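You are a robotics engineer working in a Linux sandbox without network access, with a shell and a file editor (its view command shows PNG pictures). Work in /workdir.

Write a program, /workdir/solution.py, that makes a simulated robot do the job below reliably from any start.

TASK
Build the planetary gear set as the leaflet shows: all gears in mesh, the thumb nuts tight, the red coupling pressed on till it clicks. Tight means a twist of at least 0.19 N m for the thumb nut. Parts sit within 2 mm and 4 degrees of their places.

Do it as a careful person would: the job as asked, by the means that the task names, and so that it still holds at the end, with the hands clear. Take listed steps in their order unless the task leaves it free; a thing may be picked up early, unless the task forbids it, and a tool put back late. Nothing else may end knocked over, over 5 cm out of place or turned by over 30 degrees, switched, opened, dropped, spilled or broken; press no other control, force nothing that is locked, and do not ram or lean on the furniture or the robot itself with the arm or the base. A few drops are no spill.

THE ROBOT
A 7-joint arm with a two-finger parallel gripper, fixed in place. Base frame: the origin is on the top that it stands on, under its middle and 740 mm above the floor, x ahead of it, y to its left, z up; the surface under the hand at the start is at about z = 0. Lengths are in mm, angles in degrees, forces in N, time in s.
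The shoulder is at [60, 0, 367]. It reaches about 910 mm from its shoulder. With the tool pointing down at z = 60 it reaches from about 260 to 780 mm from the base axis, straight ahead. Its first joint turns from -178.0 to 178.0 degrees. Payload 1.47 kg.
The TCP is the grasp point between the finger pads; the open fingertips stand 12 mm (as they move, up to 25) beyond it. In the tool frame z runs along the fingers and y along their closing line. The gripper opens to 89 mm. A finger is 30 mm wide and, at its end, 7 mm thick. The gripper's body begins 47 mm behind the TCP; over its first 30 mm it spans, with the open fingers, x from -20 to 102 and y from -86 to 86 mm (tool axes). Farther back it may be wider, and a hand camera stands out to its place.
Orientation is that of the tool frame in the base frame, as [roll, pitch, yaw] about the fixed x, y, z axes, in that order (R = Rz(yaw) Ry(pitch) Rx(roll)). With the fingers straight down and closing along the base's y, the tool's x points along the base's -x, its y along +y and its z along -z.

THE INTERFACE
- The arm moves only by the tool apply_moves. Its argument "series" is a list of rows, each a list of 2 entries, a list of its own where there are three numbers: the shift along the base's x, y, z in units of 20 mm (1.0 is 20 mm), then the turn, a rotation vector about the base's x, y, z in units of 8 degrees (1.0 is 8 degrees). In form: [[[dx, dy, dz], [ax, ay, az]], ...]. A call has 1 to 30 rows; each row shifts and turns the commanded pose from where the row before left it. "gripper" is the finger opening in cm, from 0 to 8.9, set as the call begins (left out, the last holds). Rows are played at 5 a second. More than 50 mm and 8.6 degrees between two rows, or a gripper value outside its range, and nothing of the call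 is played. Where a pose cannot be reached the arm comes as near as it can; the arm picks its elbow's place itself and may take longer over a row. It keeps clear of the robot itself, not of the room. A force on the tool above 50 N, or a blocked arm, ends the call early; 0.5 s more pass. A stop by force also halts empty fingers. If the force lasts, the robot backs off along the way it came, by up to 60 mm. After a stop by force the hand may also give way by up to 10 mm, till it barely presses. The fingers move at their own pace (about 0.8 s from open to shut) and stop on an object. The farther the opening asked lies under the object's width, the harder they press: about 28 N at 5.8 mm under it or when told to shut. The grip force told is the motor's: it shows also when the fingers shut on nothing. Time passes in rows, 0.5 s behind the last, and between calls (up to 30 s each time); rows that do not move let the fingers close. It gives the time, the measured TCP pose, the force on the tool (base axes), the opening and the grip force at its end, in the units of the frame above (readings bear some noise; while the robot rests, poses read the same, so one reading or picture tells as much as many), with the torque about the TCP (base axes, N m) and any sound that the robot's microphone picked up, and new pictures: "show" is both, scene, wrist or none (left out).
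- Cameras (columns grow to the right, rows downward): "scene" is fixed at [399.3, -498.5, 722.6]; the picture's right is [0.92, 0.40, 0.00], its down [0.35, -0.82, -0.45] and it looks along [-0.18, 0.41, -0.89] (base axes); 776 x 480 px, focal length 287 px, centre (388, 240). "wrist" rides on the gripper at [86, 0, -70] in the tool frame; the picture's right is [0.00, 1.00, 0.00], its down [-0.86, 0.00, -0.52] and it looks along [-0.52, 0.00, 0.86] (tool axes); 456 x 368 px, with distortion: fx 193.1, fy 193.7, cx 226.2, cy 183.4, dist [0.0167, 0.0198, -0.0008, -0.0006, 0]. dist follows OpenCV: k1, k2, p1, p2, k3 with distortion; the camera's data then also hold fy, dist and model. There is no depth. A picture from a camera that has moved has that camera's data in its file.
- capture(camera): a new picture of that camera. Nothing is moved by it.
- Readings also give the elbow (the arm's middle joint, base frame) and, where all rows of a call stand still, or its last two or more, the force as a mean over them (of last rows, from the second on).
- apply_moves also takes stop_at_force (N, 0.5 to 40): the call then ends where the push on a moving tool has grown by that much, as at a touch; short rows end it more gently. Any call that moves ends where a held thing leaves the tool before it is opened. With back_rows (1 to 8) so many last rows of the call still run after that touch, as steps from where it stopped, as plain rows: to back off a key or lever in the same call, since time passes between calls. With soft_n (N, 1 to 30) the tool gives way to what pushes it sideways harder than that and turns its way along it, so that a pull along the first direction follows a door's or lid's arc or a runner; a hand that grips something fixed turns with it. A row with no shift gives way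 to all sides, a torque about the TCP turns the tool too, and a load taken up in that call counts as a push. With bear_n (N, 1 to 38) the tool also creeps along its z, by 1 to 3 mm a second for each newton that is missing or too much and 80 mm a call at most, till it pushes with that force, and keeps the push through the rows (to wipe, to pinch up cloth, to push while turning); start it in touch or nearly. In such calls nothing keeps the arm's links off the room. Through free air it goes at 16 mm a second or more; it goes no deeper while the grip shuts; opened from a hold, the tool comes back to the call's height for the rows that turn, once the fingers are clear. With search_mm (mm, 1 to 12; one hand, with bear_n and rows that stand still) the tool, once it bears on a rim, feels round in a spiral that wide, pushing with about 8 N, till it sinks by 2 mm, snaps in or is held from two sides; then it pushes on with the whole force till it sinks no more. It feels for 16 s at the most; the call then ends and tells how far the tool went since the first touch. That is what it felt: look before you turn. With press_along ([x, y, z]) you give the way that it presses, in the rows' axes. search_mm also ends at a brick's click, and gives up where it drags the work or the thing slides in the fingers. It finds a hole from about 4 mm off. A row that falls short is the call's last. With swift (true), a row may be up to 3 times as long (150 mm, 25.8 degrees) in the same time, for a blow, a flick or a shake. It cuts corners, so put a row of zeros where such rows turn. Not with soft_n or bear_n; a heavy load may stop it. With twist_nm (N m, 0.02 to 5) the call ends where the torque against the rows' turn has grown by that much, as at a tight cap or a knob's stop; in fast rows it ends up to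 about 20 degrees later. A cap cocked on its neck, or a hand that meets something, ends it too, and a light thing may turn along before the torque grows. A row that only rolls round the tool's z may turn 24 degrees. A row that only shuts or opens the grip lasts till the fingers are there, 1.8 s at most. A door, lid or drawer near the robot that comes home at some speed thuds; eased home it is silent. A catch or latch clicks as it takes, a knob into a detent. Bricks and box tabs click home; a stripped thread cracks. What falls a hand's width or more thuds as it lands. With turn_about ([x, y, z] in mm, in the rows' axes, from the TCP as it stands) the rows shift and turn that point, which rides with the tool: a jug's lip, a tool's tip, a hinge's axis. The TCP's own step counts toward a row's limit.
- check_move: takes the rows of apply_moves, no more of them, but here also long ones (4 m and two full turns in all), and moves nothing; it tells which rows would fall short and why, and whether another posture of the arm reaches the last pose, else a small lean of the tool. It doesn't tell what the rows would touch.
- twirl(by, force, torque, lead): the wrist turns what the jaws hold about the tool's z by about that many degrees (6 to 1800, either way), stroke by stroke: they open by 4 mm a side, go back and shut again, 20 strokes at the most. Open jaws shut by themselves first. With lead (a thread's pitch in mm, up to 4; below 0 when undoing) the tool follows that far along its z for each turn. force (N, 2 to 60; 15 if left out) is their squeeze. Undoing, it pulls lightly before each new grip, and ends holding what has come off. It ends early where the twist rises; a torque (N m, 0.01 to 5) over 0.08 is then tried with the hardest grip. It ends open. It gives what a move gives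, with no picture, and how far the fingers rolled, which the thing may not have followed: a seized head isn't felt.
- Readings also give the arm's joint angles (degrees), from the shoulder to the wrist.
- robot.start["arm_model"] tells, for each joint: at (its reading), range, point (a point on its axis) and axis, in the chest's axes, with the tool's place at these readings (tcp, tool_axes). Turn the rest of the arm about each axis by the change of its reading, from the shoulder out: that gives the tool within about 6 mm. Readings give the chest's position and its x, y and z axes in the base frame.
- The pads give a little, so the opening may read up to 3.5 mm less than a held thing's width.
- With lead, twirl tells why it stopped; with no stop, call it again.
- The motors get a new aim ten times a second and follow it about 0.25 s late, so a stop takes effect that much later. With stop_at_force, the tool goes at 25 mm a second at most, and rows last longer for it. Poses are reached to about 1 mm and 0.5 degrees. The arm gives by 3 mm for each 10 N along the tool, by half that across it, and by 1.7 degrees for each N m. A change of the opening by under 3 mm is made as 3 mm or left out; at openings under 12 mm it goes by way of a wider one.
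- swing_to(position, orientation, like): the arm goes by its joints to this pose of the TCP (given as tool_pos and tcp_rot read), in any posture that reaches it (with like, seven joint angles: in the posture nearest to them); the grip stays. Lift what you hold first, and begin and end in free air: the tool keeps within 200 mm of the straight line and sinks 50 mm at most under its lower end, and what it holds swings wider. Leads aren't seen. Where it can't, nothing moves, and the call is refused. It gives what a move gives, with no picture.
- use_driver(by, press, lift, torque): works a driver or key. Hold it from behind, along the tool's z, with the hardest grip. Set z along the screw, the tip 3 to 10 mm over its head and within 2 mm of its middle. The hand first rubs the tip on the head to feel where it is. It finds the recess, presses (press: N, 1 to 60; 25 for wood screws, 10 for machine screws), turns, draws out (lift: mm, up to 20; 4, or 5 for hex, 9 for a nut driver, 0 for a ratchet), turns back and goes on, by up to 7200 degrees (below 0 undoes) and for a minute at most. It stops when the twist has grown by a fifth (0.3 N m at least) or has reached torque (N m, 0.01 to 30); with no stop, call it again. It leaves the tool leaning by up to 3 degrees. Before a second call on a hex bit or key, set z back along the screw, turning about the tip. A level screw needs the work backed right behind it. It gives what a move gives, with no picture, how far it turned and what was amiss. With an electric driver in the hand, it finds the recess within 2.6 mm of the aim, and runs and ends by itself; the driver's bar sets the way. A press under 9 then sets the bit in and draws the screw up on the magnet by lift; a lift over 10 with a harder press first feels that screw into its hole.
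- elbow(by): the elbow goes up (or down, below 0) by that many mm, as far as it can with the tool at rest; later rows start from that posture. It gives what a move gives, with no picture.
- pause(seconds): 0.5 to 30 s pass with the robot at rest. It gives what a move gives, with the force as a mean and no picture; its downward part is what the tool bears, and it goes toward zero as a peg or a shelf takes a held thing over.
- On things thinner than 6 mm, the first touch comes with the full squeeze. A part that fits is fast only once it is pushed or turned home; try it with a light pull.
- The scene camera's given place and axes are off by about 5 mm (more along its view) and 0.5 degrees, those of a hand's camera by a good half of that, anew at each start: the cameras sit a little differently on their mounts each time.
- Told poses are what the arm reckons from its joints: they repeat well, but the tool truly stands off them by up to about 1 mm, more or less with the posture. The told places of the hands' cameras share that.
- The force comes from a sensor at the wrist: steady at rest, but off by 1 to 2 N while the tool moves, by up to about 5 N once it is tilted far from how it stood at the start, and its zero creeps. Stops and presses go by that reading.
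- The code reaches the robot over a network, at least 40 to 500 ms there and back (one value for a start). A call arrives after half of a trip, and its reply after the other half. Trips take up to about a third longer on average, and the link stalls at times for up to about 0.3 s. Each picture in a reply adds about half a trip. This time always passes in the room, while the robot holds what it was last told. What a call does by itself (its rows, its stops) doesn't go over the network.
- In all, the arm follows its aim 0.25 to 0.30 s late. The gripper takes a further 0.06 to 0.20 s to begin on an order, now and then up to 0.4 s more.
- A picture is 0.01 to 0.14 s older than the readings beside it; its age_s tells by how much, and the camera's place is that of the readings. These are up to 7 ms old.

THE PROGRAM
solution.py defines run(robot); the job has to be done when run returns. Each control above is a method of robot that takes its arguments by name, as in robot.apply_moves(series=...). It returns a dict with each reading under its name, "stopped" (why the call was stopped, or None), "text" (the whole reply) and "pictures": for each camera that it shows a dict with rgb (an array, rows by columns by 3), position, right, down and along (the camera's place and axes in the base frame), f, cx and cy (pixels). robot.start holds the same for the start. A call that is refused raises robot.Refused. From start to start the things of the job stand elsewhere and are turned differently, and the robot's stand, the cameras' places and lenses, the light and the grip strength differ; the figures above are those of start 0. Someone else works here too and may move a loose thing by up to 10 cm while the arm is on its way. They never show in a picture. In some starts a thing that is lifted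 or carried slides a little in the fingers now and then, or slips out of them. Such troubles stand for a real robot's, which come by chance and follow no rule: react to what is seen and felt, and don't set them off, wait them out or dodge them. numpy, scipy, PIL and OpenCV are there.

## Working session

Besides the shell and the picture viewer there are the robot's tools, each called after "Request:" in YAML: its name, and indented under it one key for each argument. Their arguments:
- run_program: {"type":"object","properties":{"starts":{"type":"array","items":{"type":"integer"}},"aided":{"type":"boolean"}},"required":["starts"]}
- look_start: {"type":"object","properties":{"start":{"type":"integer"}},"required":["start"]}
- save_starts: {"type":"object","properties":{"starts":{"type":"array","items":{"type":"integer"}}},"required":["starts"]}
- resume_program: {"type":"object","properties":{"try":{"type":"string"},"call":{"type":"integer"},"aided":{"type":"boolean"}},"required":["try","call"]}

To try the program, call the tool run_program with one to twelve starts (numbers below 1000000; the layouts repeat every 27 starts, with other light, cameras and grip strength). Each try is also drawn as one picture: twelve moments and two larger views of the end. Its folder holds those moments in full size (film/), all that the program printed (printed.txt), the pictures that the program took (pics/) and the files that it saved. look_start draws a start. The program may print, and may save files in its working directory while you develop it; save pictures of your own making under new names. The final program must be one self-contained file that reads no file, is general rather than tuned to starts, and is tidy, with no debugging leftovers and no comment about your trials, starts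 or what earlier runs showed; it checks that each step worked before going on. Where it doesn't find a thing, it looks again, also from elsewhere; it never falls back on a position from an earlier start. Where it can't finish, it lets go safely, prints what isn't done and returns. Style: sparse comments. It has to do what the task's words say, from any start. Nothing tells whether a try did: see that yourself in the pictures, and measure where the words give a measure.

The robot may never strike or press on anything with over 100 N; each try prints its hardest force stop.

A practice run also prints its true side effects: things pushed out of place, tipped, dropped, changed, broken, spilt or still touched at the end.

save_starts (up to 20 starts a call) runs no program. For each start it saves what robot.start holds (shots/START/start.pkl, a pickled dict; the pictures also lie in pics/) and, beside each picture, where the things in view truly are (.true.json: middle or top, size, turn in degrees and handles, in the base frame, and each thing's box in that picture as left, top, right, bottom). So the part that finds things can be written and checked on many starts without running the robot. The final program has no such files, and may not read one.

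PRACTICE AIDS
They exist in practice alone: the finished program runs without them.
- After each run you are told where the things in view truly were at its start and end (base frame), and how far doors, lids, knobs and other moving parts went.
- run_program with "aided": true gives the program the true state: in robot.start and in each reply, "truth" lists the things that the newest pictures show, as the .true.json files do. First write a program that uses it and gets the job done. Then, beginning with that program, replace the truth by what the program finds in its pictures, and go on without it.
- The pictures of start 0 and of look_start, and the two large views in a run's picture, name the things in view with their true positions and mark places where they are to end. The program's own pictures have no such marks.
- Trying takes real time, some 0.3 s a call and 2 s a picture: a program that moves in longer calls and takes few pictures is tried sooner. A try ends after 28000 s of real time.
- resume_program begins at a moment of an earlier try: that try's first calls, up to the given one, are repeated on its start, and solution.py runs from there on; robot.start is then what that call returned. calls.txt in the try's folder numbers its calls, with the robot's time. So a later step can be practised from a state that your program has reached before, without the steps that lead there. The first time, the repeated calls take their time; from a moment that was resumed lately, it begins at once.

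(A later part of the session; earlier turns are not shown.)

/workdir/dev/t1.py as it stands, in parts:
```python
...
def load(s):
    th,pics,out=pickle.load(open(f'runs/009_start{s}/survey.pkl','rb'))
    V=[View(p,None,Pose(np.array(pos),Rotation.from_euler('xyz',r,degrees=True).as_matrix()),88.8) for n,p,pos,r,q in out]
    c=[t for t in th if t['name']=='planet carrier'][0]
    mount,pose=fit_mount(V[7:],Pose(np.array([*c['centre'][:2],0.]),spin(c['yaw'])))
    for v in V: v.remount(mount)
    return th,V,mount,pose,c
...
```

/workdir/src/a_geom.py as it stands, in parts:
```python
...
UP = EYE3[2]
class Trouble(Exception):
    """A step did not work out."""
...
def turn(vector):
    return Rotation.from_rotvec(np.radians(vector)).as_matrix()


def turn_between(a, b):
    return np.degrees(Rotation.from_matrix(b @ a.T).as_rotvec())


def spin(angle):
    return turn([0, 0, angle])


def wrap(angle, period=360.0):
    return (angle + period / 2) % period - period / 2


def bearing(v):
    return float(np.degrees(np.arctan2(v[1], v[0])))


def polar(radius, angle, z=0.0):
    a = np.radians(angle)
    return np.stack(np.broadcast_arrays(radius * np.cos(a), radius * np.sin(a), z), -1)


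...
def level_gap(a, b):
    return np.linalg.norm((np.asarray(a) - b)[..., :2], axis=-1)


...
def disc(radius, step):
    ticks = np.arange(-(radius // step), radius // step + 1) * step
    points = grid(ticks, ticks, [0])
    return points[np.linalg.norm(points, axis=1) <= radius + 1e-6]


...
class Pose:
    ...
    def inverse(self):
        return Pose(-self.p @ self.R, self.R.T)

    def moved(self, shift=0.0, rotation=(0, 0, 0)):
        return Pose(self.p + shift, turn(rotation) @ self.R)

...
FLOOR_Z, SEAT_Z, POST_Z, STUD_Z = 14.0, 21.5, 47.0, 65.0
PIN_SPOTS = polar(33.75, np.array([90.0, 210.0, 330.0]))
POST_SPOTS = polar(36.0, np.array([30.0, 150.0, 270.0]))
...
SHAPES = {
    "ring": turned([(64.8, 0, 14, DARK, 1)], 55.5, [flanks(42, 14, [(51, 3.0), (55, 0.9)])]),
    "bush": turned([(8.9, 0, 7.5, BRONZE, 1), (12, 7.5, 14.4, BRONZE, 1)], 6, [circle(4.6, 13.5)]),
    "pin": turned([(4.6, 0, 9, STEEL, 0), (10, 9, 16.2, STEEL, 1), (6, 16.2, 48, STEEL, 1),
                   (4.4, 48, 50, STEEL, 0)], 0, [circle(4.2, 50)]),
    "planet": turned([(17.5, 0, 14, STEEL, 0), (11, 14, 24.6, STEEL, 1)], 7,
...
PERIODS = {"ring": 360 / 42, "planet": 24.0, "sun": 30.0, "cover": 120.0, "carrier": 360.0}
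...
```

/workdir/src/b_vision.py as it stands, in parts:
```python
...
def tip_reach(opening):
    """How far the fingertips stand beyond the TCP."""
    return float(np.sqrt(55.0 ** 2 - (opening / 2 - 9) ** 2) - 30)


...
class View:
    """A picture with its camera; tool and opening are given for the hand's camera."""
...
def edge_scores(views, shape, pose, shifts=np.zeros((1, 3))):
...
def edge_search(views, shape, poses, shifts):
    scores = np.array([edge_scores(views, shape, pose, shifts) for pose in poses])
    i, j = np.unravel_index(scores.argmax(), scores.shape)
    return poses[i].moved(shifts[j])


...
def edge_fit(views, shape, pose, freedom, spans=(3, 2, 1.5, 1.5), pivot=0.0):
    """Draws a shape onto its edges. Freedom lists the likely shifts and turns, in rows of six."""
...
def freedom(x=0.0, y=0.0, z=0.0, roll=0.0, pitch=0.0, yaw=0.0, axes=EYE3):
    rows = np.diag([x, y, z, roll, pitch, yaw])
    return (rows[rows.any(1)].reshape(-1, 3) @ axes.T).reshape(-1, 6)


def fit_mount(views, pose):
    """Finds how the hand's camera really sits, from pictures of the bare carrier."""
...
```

```bash
cd /workdir; ls shots/0 shots/0/pics; cat shots/0/pics/*scene.true.json | head -c 3500; cat dev/mont.py; cat solution.py
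```

```text
shots/0:
pics
start.pkl

shots/0/pics:
000_scene.json
000_scene.png
000_scene.true.json
000_wrist.json
000_wrist.png
000_wrist.true.json
{"time_s": 0.0, "things": [{"name": "planet carrier", "centre": [400.0, -307.0, 32.0], "size": [144.0, 144.0, 64.0], "yaw": -45.0, "tilt": 0, "foot_top_z": [0.0, 65.0], "box": [382, 274, 456, 347]}, {"name": "ring gear", "centre": [137.0, -266.0, 7.0], "size": [129.0, 130.0, 14.0], "yaw": -155.0, "tilt": 0, "foot_top_z": [0.0, 14.0], "box": [308, 234, 357, 280]}, {"name": "planet pin", "centre": [412.0, -170.0, 25.0], "size": [20.0, 20.0, 50.0], "yaw": -94.0, "tilt": 0, "foot_top_z": [0.0, 50.0], "box": [436, 256, 445, 267]}, {"name": "planet gear", "centre": [529.0, -375.0, 12.0], "size": [42.0, 42.0, 24.0], "yaw": 95.0, "tilt": 0, "foot_top_z": [0.0, 25.0], "box": [450, 348, 469, 368]}, {"name": "planet pin", "centre": [325.0, -470.0, 25.0], "size": [20.0, 20.0, 50.0], "yaw": 173.0, "tilt": 0, "foot_top_z": [0.0, 50.0], "box": [358, 356, 367, 365]}, {"name": "planet gear", "centre": [438.0, -539.0, 12.0], "size": [42.0, 42.0, 24.0], "yaw": 48.0, "tilt": 0, "foot_top_z": [0.0, 25.0], "box": [386, 405, 406, 428]}, {"name": "planet pin", "centre": [526.0, -245.0, 25.0], "size": [20.0, 20.0, 50.0], "yaw": 109.0, "tilt": 0, "foot_top_z": [0.0, 50.0], "box": [470, 299, 481, 310]}, {"name": "planet gear", "centre": [700.0, -389.0, 12.0], "size": [42.0, 42.0, 24.0], "yaw": -36.0, "tilt": 0, "foot_top_z": [0.0, 25.0], "box": [522, 387, 544, 409]}, {"name": "bronze bush", "centre": [380.0, -81.0, 7.0], "size": [24.0, 24.0, 15.0], "yaw": -143.0, "tilt": 0, "foot_top_z": [0.0, 15.0], "box": [435, 228, 444, 237]}, {"name": "sun gear", "centre": [597.0, -561.0, 35.0], "size": [34.0, 34.0, 69.0], "yaw": 164.0, "tilt": 0, "foot_top_z": [0.0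, 69.0], "box": [457, 455, 477, 478]}, {"name": "carrier cover", "centre": [209.0, -25.0, 9.0], "size": [91.0, 91.0, 18.0], "yaw": 113.0, "tilt": 0, "foot_top_z": [0.0, 18.0], "box": [377, 186, 407, 212]}, {"name": "thumb nut", "centre": [585.0, -269.0, 12.0], "size": [25.0, 25.0, 24.0], "yaw": 15.0, "tilt": 0, "foot_top_z": [0.0, 24.0], "box": [490, 318, 502, 329]}, {"name": "thumb nut", "centre": [284.0, -408.0, 12.0], "size": [25.0, 25.0, 24.0], "yaw": 174.0, "tilt": 0, "foot_top_z": [0.0, 24.0], "box": [352, 321, 363, 333]}, {"name": "thumb nut", "centre": [394.0, -501.0, 12.0], "size": [25.0, 25.0, 24.0], "yaw": -53.0, "tilt": 0, "foot_top_z": [0.0, 24.0], "box": [379, 382, 390, 395]}, {"name": "drive coupling", "centre": [300.0, -186.0, 13.0], "size": [28.0, 28.0, 26.0], "yaw": -171.0, "tilt": 0, "foot_top_z": [0.0, 26.0], "box": [394, 247, 405, 259]}, {"name": "leaflet", "centre": [650.0, -138.0, 133.0], "size": [420.0, 193.0, 265.0], "yaw": -44.0, "tilt": 0, "foot_top_z": [0.0, 265.0], "box": [459, 152, 721, 388]}]}import sys,cv2,numpy as np
def mont(files,out,cols=2,s=2.0):
    T=[]
    for f in files:
        im=cv2.imread(f) if isinstance(f,str) else f
        im=cv2.resize(im,None,fx=s,fy=s,interpolation=cv2.INTER_CUBIC)
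        if isinstance(f,str): cv2.putText(im,f.split('/')[-1][:-4],(4,14),0,.5,(0,255,255),1)
        T.append(im)
    h=max(t.shape[0] for t in T); w=max(t.shape[1] for t in T)
    T=[cv2.copyMakeBorder(t,0,h-t.shape[0],0,w-t.shape[1],0) for t in T]
    while len(T)%cols: T.append(T[0]*0)
    cv2.imwrite(out,np.vstack([np.hstack(T[i:i+cols]) for i in range(0,len(T),cols)]))
if __name__=='__main__':
    mont(sys.argv[3:],'/workdir/dev/a.png',int(sys.argv[1]),float(sys.argv[2]))
import numpy as np, cv2, time, pickle
from scipy.spatial.transform import Rotation as Rot

def rotm(rpy): return Rot.from_euler('xyz', rpy, degrees=True).as_matrix()
def rvec(v): return Rot.from_rotvec(np.radians(v)).as_matrix()
def down(yaw): return rvec([0,0,yaw]) @ np.diag([-1.,1,-1])
CAM=np.array([86,0,-70.])
class Arm:
    def __init__(s, robot):
        s.r=robot; s.take(robot.start); s.log=[]
    def take(s,d):
        s.d=d; s.p=np.array(d['tool_pos'],float); s.R=rotm(d['tcp_rot']); return d
    def rows(s,p,R,step=40,ang=8):
        dp=np.asarray(p,float)-s.p; dr=np.degrees(Rot.from_matrix(R@s.R.T).as_rotvec())
        n=int(max(1,np.ceil(np.linalg.norm(dp)/step),np.ceil(np.linalg.norm(dr)/ang)))
        return [[list(dp/n/20),list(dr/n/8)]]*n
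    def go(s,p,R=None,step=40,ang=8,**k):
        R=s.R if R is None else R
        rows=s.rows(p,R,step,ang)
        while rows:
            d=s.take(s.r.apply_moves(series=rows[:30],**k)); rows=rows[30:]
            if d['stopped']: print('STOP',d['stopped']); break
        return d
    def grip(s,cm,n=1,**k):
        return s.take(s.r.apply_moves(series=[[[0,0,0],[0,0,0]]]*n,gripper=cm,**k))
    def pic(s,cam='wrist'):
        d=s.r.capture(camera=cam); return d

SH=np.array([60.,0,367.])
JP=np.array([[0,0,0],[0,0,0],[0,0,293],[52.5,0,293],[-25,0,635.5],[-25,0,635.5],[-101,0,732.5]])+SH
JA=np.array([[0,0,1],[0,1,0]]*3+[[0,0,1]],float)
T0=np.array([-101,0,882.3])+SH; R0=np.diag([-1.,-1,1])
LIM=np.array([[-175.0, 175.0], [-116.0, 118.0], [-175.0, 175.0], [-3.0, 181.0], [-175.0, 175.0], [-95.0, 178.0], [-175.0, 175.0]])
def fk(q):
    R=np.eye(3); t=np.zeros(3); P=[];A=[]
    for j in range(7):
        P.append(R@JP[j]+t); A.append(R@JA[j])
        Rj=rvec(JA[j]*q[j]); t=t+R@(JP[j]-Rj@JP[j]); R=R@Rj
    return R@T0+t,R@R0,np.array(P),np.array(A)
def ik(p,R,q0=None):
    p=np.asarray(p,float)
    az=np.degrees(np.arctan2(p[1],p[0]-60))
    yaw=np.degrees(np.arctan2(R[1,1],R[0,1]))+90
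    q=np.array([az,20,0,110,0,50,(az-yaw+180)%360-180.]) if q0 is None else np.array(q0,float)
    for it in range(80):
        pp,RR,P,A=fk(q)
        e=np.r_[p-pp,300*Rot.from_matrix(R@RR.T).as_rotvec()]
        if np.linalg.norm(e)<.05: return q
        J=np.vstack([np.cross(A,pp-P).T,300*A.T]); J[:,2]=0
        dq=np.degrees(J.T@np.linalg.solve(J@J.T+25*np.eye(6),e))
        q=np.clip(q+dq*min(1,15/abs(dq).max()),LIM[:,0],LIM[:,1])
    return None
def rpy(R): return [float(v) for v in Rot.from_matrix(R).as_euler('xyz',degrees=True)]
def swing(a,p,R):
    q=ik(p,R)
    d=a.take(a.r.swing_to(position=[float(v) for v in p],orientation=rpy(R),like=[float(v) for v in q]))
    print('swing',q.round(),d['joint angles'],d['tool_pos'],d['clock'])
    return d
def look_R(dirn,yaw=None):
    """tool rotation with the camera looking along dirn, picture's right level"""
    al=np.array(dirn,float); al/=np.linalg.norm(al)
    right=np.array([-np.sin(np.radians(yaw)),np.cos(np.radians(yaw)),0]); right-=al*(right@al); right/=np.linalg.norm(right)
    dn=np.cross(al,right)
    C=np.array([[0,1,0],[-.8558,0,-.5174],[-.5174,0,.8558]]).T
    return np.c_[right,dn,al]@C.T
def run(robot):
    a=Arm(robot)
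    things=robot.start['truth']
    c=np.array([t for t in things if t['name']=='planet carrier'][0]['centre'])
    az=np.degrees(np.arctan2(c[1],c[0]-60)); u=np.array([np.cos(np.radians(az)),np.sin(np.radians(az)),0]); v=np.array([-u[1],u[0],0])
    B=np.array([60.,0,0])
    out=[]; t0=time.time()
    a.go([a.p[0],a.p[1],max(a.p[2],330)])
    p=B+u*430+[0,0,330]; R=down(az+180); q=ik(p,R)
    a.take(robot.swing_to(position=list(map(float,p)),orientation=rpy(R),like=list(map(float,q))))
    def view(name,p,R):
        a.go(p,R); d=a.grip(8.9,1,show='wrist'); out.append((name,d['pictures']['wrist'],d['tool_pos'],d['tcp_rot'],d['joint angles']))
    for r,l,z,tilt in [(430,0,330,25),(630,70,200,30),(630,-70,200,30),(440,-70,190,25),(440,70,190,25),(290,70,190,5),(290,-70,190,5)]:
        view('survey',B+u*r+v*l+[0,0,z],rvec(-v*tilt)@down(az+180))
    for y,z in ((-100,90),(0,90),(100,90)):
        R=down(az+180+y); view('calib',[c[0],c[1],z]-R[:,0]*15,R)
    pickle.dump((things,robot.start['pictures'],out),open('survey.pkl','wb'))
    if abs(c[0]-400)<1:
        for st in [0,0,.2,.2,.2,.2,-.2,-.2,-.2,1,1,-1,-1,0]:
            d=a.take(robot.apply_moves(series=[[[st/20,0,st/20],[0,0,st/8]]])); print(st,d['tool_pos'],d['tcp_rot'])
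    print(round(time.time()-t0), time.strftime('%X'))
```

View /workdir/start0/pics/000_scene.png

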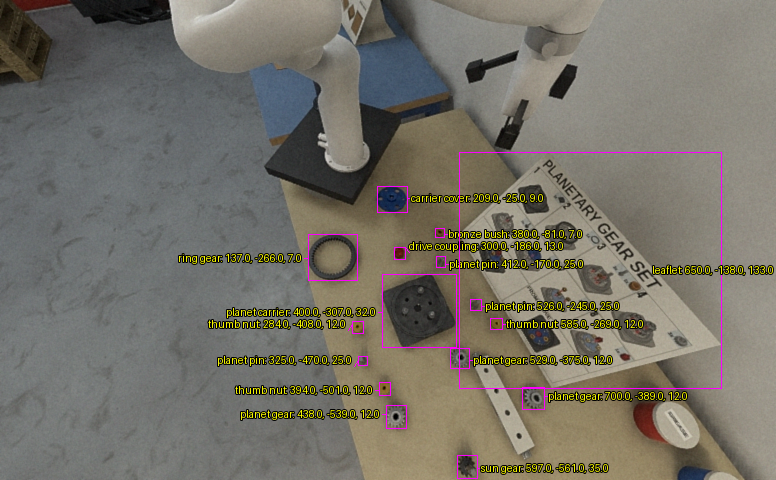

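```bash
cd /workdir; ls runs/009_start0 runs/009_start0/pics | head -40; head -c 1200 runs/009_start0/calls.txt; cat runs/009_start0/pics/003_wrist.json; df -h . | tail -1; python3 - <<'E'
import pickle
s=pickle.load(open('shots/18/start.pkl','rb'))
print(s.keys()); print(s['arm_model']); print(s['text'][:1500])
import json
for t in json.load(open('shots/18/pics/000_scene.true.json'))['things']: print(t['name'],t['centre'],t['yaw'])
E
```

```text
runs/009_start0:
calls.txt
film
film.png
pics
printed.txt
solution.py
survey.pkl

runs/009_start0/pics:
000_scene.json
000_scene.png
000_wrist.json
000_wrist.png
005_wrist.json
005_wrist.png
007_wrist.json
007_wrist.png
010_wrist.json
010_wrist.png
013_wrist.json
013_wrist.png
015_wrist.json
015_wrist.png
018_wrist.json
018_wrist.png
020_wrist.json
020_wrist.png
023_wrist.json
023_wrist.png
025_wrist.json
025_wrist.png
028_wrist.json
028_wrist.png
1 0.9 s apply_moves
2 4.7 s swing_to
3 6.2 s apply_moves
4 7.2 s apply_moves
5 10.3 s apply_moves
6 11.2 s apply_moves
7 12.9 s apply_moves
8 14.7 s apply_moves
9 17.4 s apply_moves
10 18.4 s apply_moves
11 20.2 s apply_moves
12 21.9 s apply_moves
13 24.0 s apply_moves
14 24.9 s apply_moves
15 26.6 s apply_moves
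16 27.6 s apply_moves
17 31.8 s apply_moves
18 32.8 s apply_moves
19 36.3 s apply_moves
20 37.3 s apply_moves
21 40.9 s apply_moves
22 41.8 s apply_moves
23 43.0 s apply_moves
24 44.0 s apply_moves
25 44.9 s apply_moves
26 45.9 s apply_moves
27 46.8 s apply_moves
28 47.8 s apply_moves
29 48.8 s apply_moves
30 49.8 s apply_moves
31 50.7 s apply_moves
32 51.7 s apply_moves
33 52.7 s apply_moves
34 53.6 s apply_moves
35 54.6 s apply_moves
36 55.5 s apply_moves
/dev/vda        252G  1.6G   80G   2% /
dict_keys(['stopped', 'text', 'clock', 'tool_pos', 'tcp_rot', 'wrist_force', 'moment', 'opening', 'grip_force', 'joint angles', 'elbow', 'chest position', 'chest axes', 'pictures', 'arm_model'])
{'at': [-53.76, -26.62, 4.84, 140.96, 2.37, 65.62, 129.57], 'range': [[-175.0, 175.0], [-116.0, 118.0], [-175.0, 175.0], [-3.0, 181.0], [-175.0, 175.0], [-95.0, 178.0], [-175.0, 175.0]], 'point': [[60.0, 0.0, 0.0], [60.0, 0.0, 0.0], [-17.6, 105.9, 262.0], [13.6, 70.8, 285.4], [235.2, -192.2, 214.5], [235.2, -192.2, 214.5], [283.6, -250.7, 117.4]], 'axis': [[0.0, 0.0, 1.0], [0.8066, 0.5912, 0.0], [-0.2649, 0.3614, 0.894], [0.759, 0.6499, -0.0378], [0.5804, -0.7018, -0.413], [0.7706, 0.6373, -0.0001], [-0.0003, 0.0001, -1.0]], 'slides': [False, False, False, False, False, False, False], 'tcp': [283.6, -250.7, -32.4], 'tool_axes': [[-1.0, -0.0003, 0.0003], [-0.0003, 1.0, 0.0001], [-0.0003, 0.0001, -1.0]]}
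clock: 0.0
tool_pos: [283.7, -250.6, 334.7]
tcp_rot: [180.0, 0.0, 180.0]
wrist_force: [0.0, 0.0, 0.0]
moment: [0.0, 0.0, 0.0]
opening: 88.8
grip_force: 0.1
joint angles: [-53.8, -26.6, 4.8, 141.0, 2.4, 65.6, 129.6]
elbow: [13.9, 71.0, 652.0]
chest position: [-0.1, 0.1, 367.0]
chest axes: [[1.0, 0.0, 0.0], [0.0, 1.0, 0.0], [0.0, 0.0, 1.0]]
planet carrier [503.0, -112.0, 32.0] -102.0
ring gear [315.0, -205.0, 7.0] 0.0
planet pin [526.0, 12.0, 25.0] -14.0
planet gear [628.0, -307.0, 12.0] 160.0
planet pin [435.0, 18.0, 25.0] 49.0
planet gear [431.0, -253.0, 12.0] -154.0
planet pin [640.0, -133.0, 25.0] -33.0
planet gear [637.0, -207.0, 12.0] 70.0
bronze bush [414.0, -314.0, 7.0] -54.0
sun gear [769.0, 65.0, 35.0] 168.0
carrier cover [329.0, -70.0, 9.0] 4.0
thumb nut [659.0, 3.0, 12.0] 152.0
thumb nut [704.0, -204.0, 12.0] 122.0
thumb nut [759.0, -269.0, 12.0] 23.0
drive coupling [196.0, -269.0, 13.0] 149.0cat: runs/009_start0/pics/003_wrist.json: No such file or directory
```

```bash
cd /workdir; cat > src/c_arm.py <<'E'


# ---------------------------------------------------------------- the arm

FINGERS_DOWN = np.diag([1.0, -1.0, -1.0])
STILL = [[0, 0, 0], [0, 0, 0]]


def hand_pose(p, heading, tilt=0.0):
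    """Fingers down, the camera toward the heading, the fingertips tilted toward it."""
    return Pose(np.array(p, float), spin(heading) @ turn([0, -tilt, 0]) @ FINGERS_DOWN)


def heading_of(pose):
    return bearing(pose.R[:, 1]) + 90


def line(a, b, step=40.0, angle=8.0):
    shift, rotation = b.p - a.p, turn_between(a.R, b.R)
    count = int(max(np.linalg.norm(shift) / step, np.linalg.norm(rotation) / angle)) + 1
    return [a.moved(shift * k / count, rotation * k / count) for k in range(1, count + 1)]


class Arm:
    def __init__(self, robot):
        self.robot, self.mount = robot, np.zeros(6)
        self.note(robot.start)
        model = robot.start["arm_model"]
        chest = Pose(np.array(robot.start["chest position"]), np.array(robot.start["chest axes"]).T)
        self.links = (chest(model["point"]), np.array(model["axis"]) @ chest.R.T, np.array(model["at"]))
        self.link_tool = Pose(chest(model["tcp"]), self.pose.R)
        self.limits = np.array(model["range"])
        self.shoulder = self.links[0][1]

    def note(self, reply):
        rotation = Rotation.from_euler("xyz", reply["tcp_rot"], degrees=True).as_matrix()
        self.pose = Pose(np.array(reply["tool_pos"], float), rotation)
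        self.force, self.moment = np.array(reply["wrist_force"]), np.array(reply["moment"])
        self.joints, self.opening = np.array(reply["joint angles"]), reply["opening"]
        self.stopped, self.reply = reply["stopped"], reply

    def call(self, name, **arguments):
        try:
            self.note(getattr(self.robot, name)(**arguments))
        except self.robot.Refused as refusal:
            raise Trouble(f"{name} was refused: {refusal}") from refusal

    def azimuth(self, p):
        return bearing(p - self.shoulder)

    def radius(self, p):
        return float(level_gap(p, self.shoulder))

    def spare_reach(self, pose):
        """How much farther the arm could stretch toward this pose."""
        wrist = pose.inverse()(self.shoulder) + (0, 0, 246.8)
        return 648.5 - float(np.hypot(wrist[2], np.hypot(*wrist[:2]) - 76))

    def plain_posture(self, pose):
        """Joint angles for a pose, with the elbow straight above the line to the hand."""
        azimuth = self.azimuth(pose.p)
        q = np.array([azimuth, 20, 0, 110, 0, 50, wrap(azimuth - heading_of(pose) + 0.0)])
        for _ in range(80):
            frame, points, axes = Pose(np.zeros(3)), [], []
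            for point, axis, angle in zip(*self.links[:2], q - self.links[2]):
                points.append(frame(point))
                axes.append(frame.R @ axis)
                rotation = turn(axis * angle)
                frame = frame @ Pose(point - rotation @ point, rotation)
            tool = frame @ self.link_tool
            error = np.r_[pose.p - tool.p, 300 * np.radians(turn_between(tool.R, pose.R))]
            if np.linalg.norm(error) < 0.1:
                break
            slopes = np.vstack([np.cross(axes, tool.p - points).T, 300 * np.array(axes).T])
            slopes[:, 2] = 0
            step = np.degrees(slopes.T @ np.linalg.solve(slopes @ slopes.T + 25 * np.eye(6), error))
            q = np.clip(q + step * min(1, 15 / abs(step).max()), *self.limits.T)
        return q

    def swing(self, pose):
        angles = Rotation.from_matrix(pose.R).as_euler("xyz", degrees=True)
        self.call("swing_to", position=pose.p.tolist(), orientation=angles.tolist(),
                  like=self.plain_posture(pose).tolist())

    def arc(self, a, b, step=45.0):
        """Poses from a to b that go round the base and keep the last joint in its range."""
        def parts(pose):
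            azimuth, heading = self.azimuth(pose.p), heading_of(pose)
            return (np.array([self.radius(pose.p), azimuth, pose.p[2], wrap(heading - azimuth)]),
                    spin(-heading) @ pose.R)

        (first, tilted), (last, tilt) = parts(a), parts(b)
        rotation = turn_between(tilted, tilt)

        def between(share):
            radius, azimuth, z, roll = first + (last - first) * share
            return Pose(polar(radius, azimuth, z) + self.shoulder * (1, 1, 0),
                        spin(azimuth + roll) @ turn(rotation * share) @ tilted)

        fine = [between(share) for share in np.linspace(0, 1, 9)]
        count = int(8 * max(max(np.linalg.norm(v.p - u.p) / step, np.linalg.norm(turn_between(u.R, v.R)) / 8.2)
                            for u, v in zip(fine, fine[1:]))) + 1
        return [between(k / count) for k in range(1, count + 1)]

    def follow(self, poses, **options):
        """Plays a path; tells whether it ran to its end."""
        rows = [[((b.p - a.p) / 20).tolist(), (turn_between(a.R, b.R) / 8).tolist()]
                for a, b in zip([self.pose] + poses, poses)]
        for first in range(0, len(rows), 30):
            self.call("apply_moves", series=rows[first:first + 30], **options)
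            if self.stopped:
                return False
        return True

    def move(self, pose, step=40.0, **options):
        return self.follow(line(self.pose, pose, step), **options)

    def settle(self, pose, within=0.35):
        for _ in range(3):
            if (np.linalg.norm(pose.p - self.pose.p) < within
                    and np.linalg.norm(turn_between(self.pose.R, pose.R)) < 0.4):
                break
            self.move(pose)

    def wait(self, rows=1, **options):
        self.call("apply_moves", series=[STILL] * rows, **options)

    def grip(self, opening):
        self.wait(gripper=float(np.clip(opening / 10, 0, 8.9)))

    def look(self):
        picture = self.robot.capture(camera="wrist")["pictures"]["wrist"]
        return View(picture, self.mount, self.pose, self.opening)
E
cat > dev/rec.py <<'E'


import pickle, time
np.set_printoptions(precision=2, suppress=True, linewidth=170)
NM={'ring gear':'ring','planet pin':'pin','planet gear':'planet','bronze bush':'bush','sun gear':'sun','carrier cover':'cover','thumb nut':'nut','drive coupling':'coupling','planet carrier':'carrier','leaflet':'leaflet'}
class Rec:
    def __init__(s, robot):
        s.r=robot; s.start=robot.start; s.Refused=robot.Refused; s.log=[('start',{},s.strip(robot.start))]
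    def strip(s,d):
        d=dict(d)
        if d.get('pictures'):
            d['pictures']={k:dict(v,rgb=cv2.imencode('.png',np.asarray(v['rgb']))[1]) for k,v in d['pictures'].items()}
        return d
    def __getattr__(s,name):
        def f(**k):
            try: d=getattr(s.r,name)(**k)
            except s.Refused as e:
                s.log.append((name,k,{'refused':str(e)})); raise
            s.log.append((name,k,s.strip(d))); return d
        return f
    def save(s): pickle.dump(s.log,open('log.pkl','wb'))
E
cat > dev/phys.py <<'E'

def run(robot):
    rec=Rec(robot)
    try: test(rec)
    finally: rec.save()

def test(robot):
    arm=Arm(robot)
    T=[(NM[t['name']],np.array([*t['centre'][:2],0.]),t['yaw']) for t in robot.start['truth']]
    def say(w): print(len(robot.log)-1,w,arm.pose.p,'F',arm.force,'M',arm.moment,'op',arm.opening,arm.reply['grip_force'],'|',arm.stopped,'|',[l for l in arm.reply['text'].split('\n') if ':' not in l or 'sound' in l][:3])
    _,c,cy=[t for t in T if t[0]=='carrier'][0]
    az=arm.azimuth(c)
    arm.move(Pose(np.array([*arm.pose.p[:2],max(330,arm.pose.p[2])]),arm.pose.R))
    arm.swing(hand_pose(polar(430,az,300)+(60,0,0),az,10))
    def go(pose,safe=140):
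        up=Pose(np.array([*arm.pose.p[:2],max(safe,arm.pose.p[2])]),arm.pose.R)
        over=Pose(np.array([*pose.p[:2],max(safe,pose.p[2])]),pose.R)
        if not arm.follow(line(arm.pose,up)+arm.arc(up,over)+line(over,pose)): say('go')
    V=[]
    for y in (-100,0,100):
        go(hand_pose(c+UP*100-polar(15,az+y),az+y),100); V.append(arm.look())
    arm.mount,C=fit_mount(V,Pose(c,spin(cy)))
    print('mount',arm.mount,C.p,C.yaw)
    def near(angles,ref): return min(angles,key=lambda a:abs(wrap(a-ref)))
    def pick(kind,k,tip,width,off=0):
        _,p,yaw=[t for t in T if t[0]==kind][k]; a=arm.azimuth(p)
        pose=Pose(p,spin(yaw)); 
        at=p+polar(off,a+90)
        go(hand_pose(at+UP*(SHAPES[kind].height+45),a)); 
        v=arm.look()
        if kind in PERIODS: pose=edge_search([v],SHAPES[kind],[Pose(p,spin(y)) for y in np.arange(0,PERIODS[kind],1.5)],disc(1,.5))
        pose=edge_fit([v],SHAPES[kind],pose,freedom(2,2,yaw=2*(kind in PERIODS)))
        print(kind,'fit',pose.p-p,'yaw',round(wrap(pose.yaw-yaw,PERIODS.get(kind,360)),1),edge_scores([v],SHAPES[kind],pose))
        arm.grip(width+14)
        g=hand_pose(pose.p+polar(off,a+90)+UP*(tip+tip_reach(width)),a)
        arm.move(g.moved(UP*10),stop_at_force=10); arm.settle(g); say('down')
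        arm.grip(max(width-9,0)); arm.wait(2); say('shut')
        held=arm.pose.inverse()@pose
        arm.move(arm.pose.moved(UP*100)); say('up')
        return held
    def check(kind,held):
        v=arm.look(); pose=edge_fit([v],SHAPES[kind],arm.pose@held,freedom(1,1,.3,1,1,2*(kind in PERIODS),arm.pose.R),pivot=10)
        new=arm.pose.inverse()@pose
        print('  inhand',new.p-held.p,turn_between(held.R,new.R),edge_scores([v],SHAPES[kind],pose))
        return new
    def put(kind,held,spot,heading,clear,press=10,yaws=None):
        held=check(kind,held)
        tool=hand_pose([0,0,0],heading)
        if yaws is not None: tool=tool.moved(0,[0,0,wrap(yaws-(tool@held).yaw,PERIODS[kind])])
        tool=tool.moved(spot-(tool@held).p)
        go(tool.moved(UP*clear),160); arm.settle(tool.moved(UP*clear)); check(kind,held); say('over')
        arm.move(tool.moved(-UP*3),step=3,stop_at_force=6); say('touch'); print('   foot',(arm.pose@held).p-spot)
        return held,tool
    def free(width):
        arm.grip(width+6); say('open'); arm.move(arm.pose.moved(UP*90)); say('left')
        v=arm.look()
        print('   truth',[(NM[t['name']],t['centre'],t['tilt'],t['foot_top_z']) for t in robot.log[-1][2].get('truth',[]) if level_gap(np.array(t['centre']),C.p)<70 and NM.get(t['name'])==last[0]])
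    last=['ring']
    pins=[bearing(C(s)-C.p) for s in PIN_SPOTS]
    held=pick('ring',0,6,10,60)
    put('ring',held,C([0,0,SEAT_Z]),near([a-90 for a in pins],az),45); free(14)
    def refit():
        nonlocal C
        go(hand_pose(C.p+UP*110,az),110); v=arm.look()
        new=edge_fit([v],SHAPES['carrier'],C,freedom(2,2,yaw=2)); print('carrier moved',new.p-C.p,new.yaw-C.yaw)
        return v
    v=refit()
    ring=edge_search([v],SHAPES['ring'],[Pose(C([0,0,SEAT_Z]),spin(y)) for y in np.arange(0,8.5,.5)],disc(1,.5))
    ring=edge_fit([v],SHAPES['ring'],ring,freedom(1,1,yaw=1)); print('ring',ring.p-C.p,ring.yaw,edge_scores([v],SHAPES['ring'],ring))
    last[0]='bush'
    held=pick('bush',0,9,24)
    put('bush',held,C([0,0,6.5]),near([a+s for a in pins for s in (90,-90)],az),60); free(24)
    last[0]='pin'
    for k in range(3):
        held=pick('pin',k,28,12)
        put('pin',held,C(PIN_SPOTS[k]+UP*5),near([pins[k]+90,pins[k]-90],az),62); free(12)
    last[0]='planet'; P=[]
    for k in range(3):
        held=pick('planet',k,15.5,22)
        # ring yaw marks a gap
        yaw=pins[k]+(ring.yaw-pins[k])*42/15
        P.append(yaw)
        put('planet',held,C(PIN_SPOTS[k]+UP*SEAT_Z),near([pins[k]+90,pins[k]-90],az),48,yaws=yaw); free(22)
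    last[0]='sun'
    held=pick('sun',0,45,12)
    ys=[pins[k]+15-wrap(P[k]-pins[k]-180,24)*15/12 for k in range(3)]; print('sun yaws',wrap(np.array(ys),30))
    put('sun',held,C([0,0,11.5]),az,58,yaws=ys[0]); free(12)
    last[0]='cover'
    held=pick('cover',0,7.5,30)
    put('cover',held,C([0,0,POST_Z]),az,42,yaws=C.yaw); free(30)
    last[0]='nut'
    for k in range(2):
        held=pick('nut',k,14,25)
        a=bearing(C(POST_SPOTS[k])-C.p)
        put('nut',held,C(POST_SPOTS[k]+UP*62),near([a,a+180],az),28)
        for _ in range(3):
            arm.call('twirl',by=1800,force=15,torque=0.25,lead=1.0); say('twirl'); print(arm.reply['text'][:600])
        free(25)
    last[0]='coupling'
    held=pick('coupling',0,10,28)
    put('coupling',held,C([0,0,65.5]),az,25)
    arm.wait(15,bear_n=30); say('press'); print(arm.reply['text'][:600])
    free(28)
E
cat src/a_geom.py src/b_vision.py src/c_arm.py dev/rec.py dev/phys.py > solution.py; python3 -c "
import pickle
exec(open('solution.py').read())
class R: start=pickle.load(open('shots/18/start.pkl','rb'))
a=Arm(R)
for p,h,t in (([500,-100,90],-10,0),([500,-100,90],60,0),([800,-100,60],-8,30),([200,10,60],5,-25)):
    P=hand_pose(p,h,t); print(a.plain_posture(P),a.spare_reach(P))
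"
```

```text
[-12.81  22.97   0.   132.52  -0.01  24.5   -2.83] 271.94676045230665
[-12.81  22.97   0.   132.51   0.04  24.51 -72.87] 271.94676045230665
[-7.75 62.44  0.   79.15 -0.89  8.39  1.07] 75.63624802614379
[  4.27   5.47   0.   171.48  -0.66  28.04  -0.1 ] 465.33377616988065
```

Request:
run_program:
  starts: [18]
  aided: true

```text
start 18: the program ran to its end; ended at 668 s after 263 calls; force stops 0; side effects: none; picture: runs/010_start18/film.png
truly, at the start (base frame, mm): planet carrier middle [503.0, -112.0, 32.0], turned -102.0 degrees; ring gear middle [315.0, -205.0, 7.0], turned 0.0 degrees; planet pin middle [526.0, 12.0, 25.0], turned -14.0 degrees; planet gear middle [628.0, -307.0, 12.0], turned 160.0 degrees; planet pin middle [435.0, 18.0, 25.0], turned 49.0 degrees; planet gear middle [431.0, -253.0, 12.0], turned -154.0 degrees; planet pin middle [640.0, -133.0, 25.0], turned -33.0 degrees; planet gear middle [637.0, -207.0, 12.0], turned 70.0 degrees; bronze bush middle [414.0, -314.0, 7.0], turned -54.0 degrees; sun gear middle [769.0, 65.0, 35.0], turned 168.0 degrees; carrier cover middle [329.0, -70.0, 9.0], turned 4.0 degrees; thumb nut middle [659.0, 3.0, 12.0], turned 152.0 degrees; thumb nut middle [704.0, -204.0, 12.0], turned 122.0 degrees; thumb nut middle [759.0, -269.0, 12.0], turned 23.0 degrees; drive coupling middle [196.0, -269.0, 13.0], turned 149.0 degrees
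truly, at the end (base frame, mm): planet carrier middle [503.0, -112.0, 32.0], turned -102.0 degrees; ring gear middle [317.0, -204.0, 7.0], turned -1.0 degrees; planet pin middle [536.0, -119.0, 30.0], turned -116.0 degrees; planet gear middle [536.0, -119.0, 34.0], turned 82.0 degrees; planet pin middle [492.0, -80.0, 30.0], turned 66.0 degrees; planet pin middle [480.0, -137.0, 30.0], turned -62.0 degrees; planet gear middle [480.0, -137.0, 34.0], turned 56.0 degrees; carrier cover middle [503.0, -112.0, 57.0], turned 18.0 degrees; thumb nut middle [514.0, -146.0, 65.0], turned 65.0 degrees; thumb nut middle [527.0, -85.0, 65.0], turned 162.0 degrees; thumb nut middle [759.0, -269.0, 12.0], turned 23.0 degrees; drive coupling middle [507.0, -113.0, 89.0], turned -158.0 degrees; leaflet middle [462.0, 171.0, 133.0], turned -7.0 degrees
[-0.09 -0.07  0.  ] op 35.6 0.0 | the twist at the wrist rose to the torque asked for | []
clock: 637.0
tool_pos: [526.9, -85.7, 98.0]
tcp_rot: [179.5, 0.1, -129.9]
wrist_force: [-0.4, 0.4, -0.1]
mean force: [-0.5, 0.41, -0.11]
moment: [-0.09, -0.07, 0.0]
opening: 35.6
grip_force: 0.0
joint angles: [19.0, 28.4, -28.3, 126.1, 26.4, 31.5, 100.5]
elbow: [238.2, 34.9, 603.1]
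chest position: [-0.1, 0.1, 367.0]
chest axes: [[1.0, 0.0, 0.0], [0.0, 1.0, 0.0], [0.0, 0.0, 1.0]]
fingers rolled: 146.0
strokes: 3
stopped: the twist at the wrist rose to the torque asked for
242 open [526.9 -85.7  98. ] F [-0.3  0.5 -0.3] M [-0.09 -0.06  0.  ] op 30.5 0.1 | None | []
243 left [527.4 -85.5 187.8] F [-0.3  0.6 -0.1] M [-0.11 -0.05  0.  ] op 30.5 0.1 | None | []
   truth [('nut', [514.0, -146.0, 65.0], 0, [53.0, 77.0]), ('nut', [527.0, -85.0, 65.0], 0, [53.0, 77.0])]
coupling fit [-0.73  1.66  0.  ] yaw 0.0 [0.73]
251 down [ 195.4 -268.    34.4] F [-0.4  0.5 -0.3] M [-0.09 -0.06  0.  ] op 41.7 0.1 | None | []
253 shut [ 194.9 -267.1   34.1] F [-0.5  0.5 -0.2] M [-0.09 -0.08  0.01] op 28.0 22.9 | None | []
254 up [ 195.  -267.6  134.9] F [-0.4  0.4 -0.4] M [-0.07 -0.07  0.  ] op 28.0 24.0 | None | []
  inhand [ 0.03  0.35 -0.02] [-0.03  0.41  0.  ] [0.69]
  inhand [ 0.44 -0.74  0.02] [-0.12  0.24 -0.  ] [0.64]
258 over [ 502.8 -110.8  124.8] F [-0.4  0.5 -0.6] M [-0.09 -0.07  0.  ] op 28.0 23.5 | None | []
259 touch [ 503.2 -111.9  113.5] F [-0.8  0.2  1.7] M [-0.13 -0.04  0.01] op 28.0 23.3 | stopped in row 7: the force on the tool changed by as much as was asked; the commanded pose now lies on the row's line, as far along as the tool got | []
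   foot [ 0.39 -1.08 13.92]
260 press [ 506.  -112.9  102.2] F [-8.7  2.  29.1] M [-0.29 -0.01 -0.08] op 28.0 24.1 | None | []
clock: 664.5
tool_pos: [506.0, -112.9, 102.2]
tcp_rot: [179.8, -0.3, -14.3]
wrist_force: [-8.7, 2.0, 29.1]
mean force: [-6.75, 1.6, 24.6]
moment: [-0.29, -0.01, -0.08]
opening: 28.0
grip_force: 24.1
joint angles: [21.9, 27.2, -34.2, 129.6, 29.9, 30.5, -21.3]
elbow: [230.9, 37.3, 608.0]
joints allow a turn about the tool's z of: [220.0, -220.0]
chest position: [-0.3, 0.1, 367.0]
chest axes: [[1.0, 0.0, 0.0005], [0.0, 1.0, -0.0001], [-0.0005, 0.0001, 1.0]]
261 open [ 505.5 -112.5  102.2] F [-0.6  0.5  0. ] M [-0.09 -0.1   0.  ] op 33.9 0.1 | None | []
262 left [ 501.8 -110.4  178.2] F [-0.4  0.3 -0.5] M [-0.06 -0.07  0.  ] op 33.9 0.1 | None | []
   truth [('coupling', [507.0, -113.0, 89.0], 24, [69.0, 109.0])]
```

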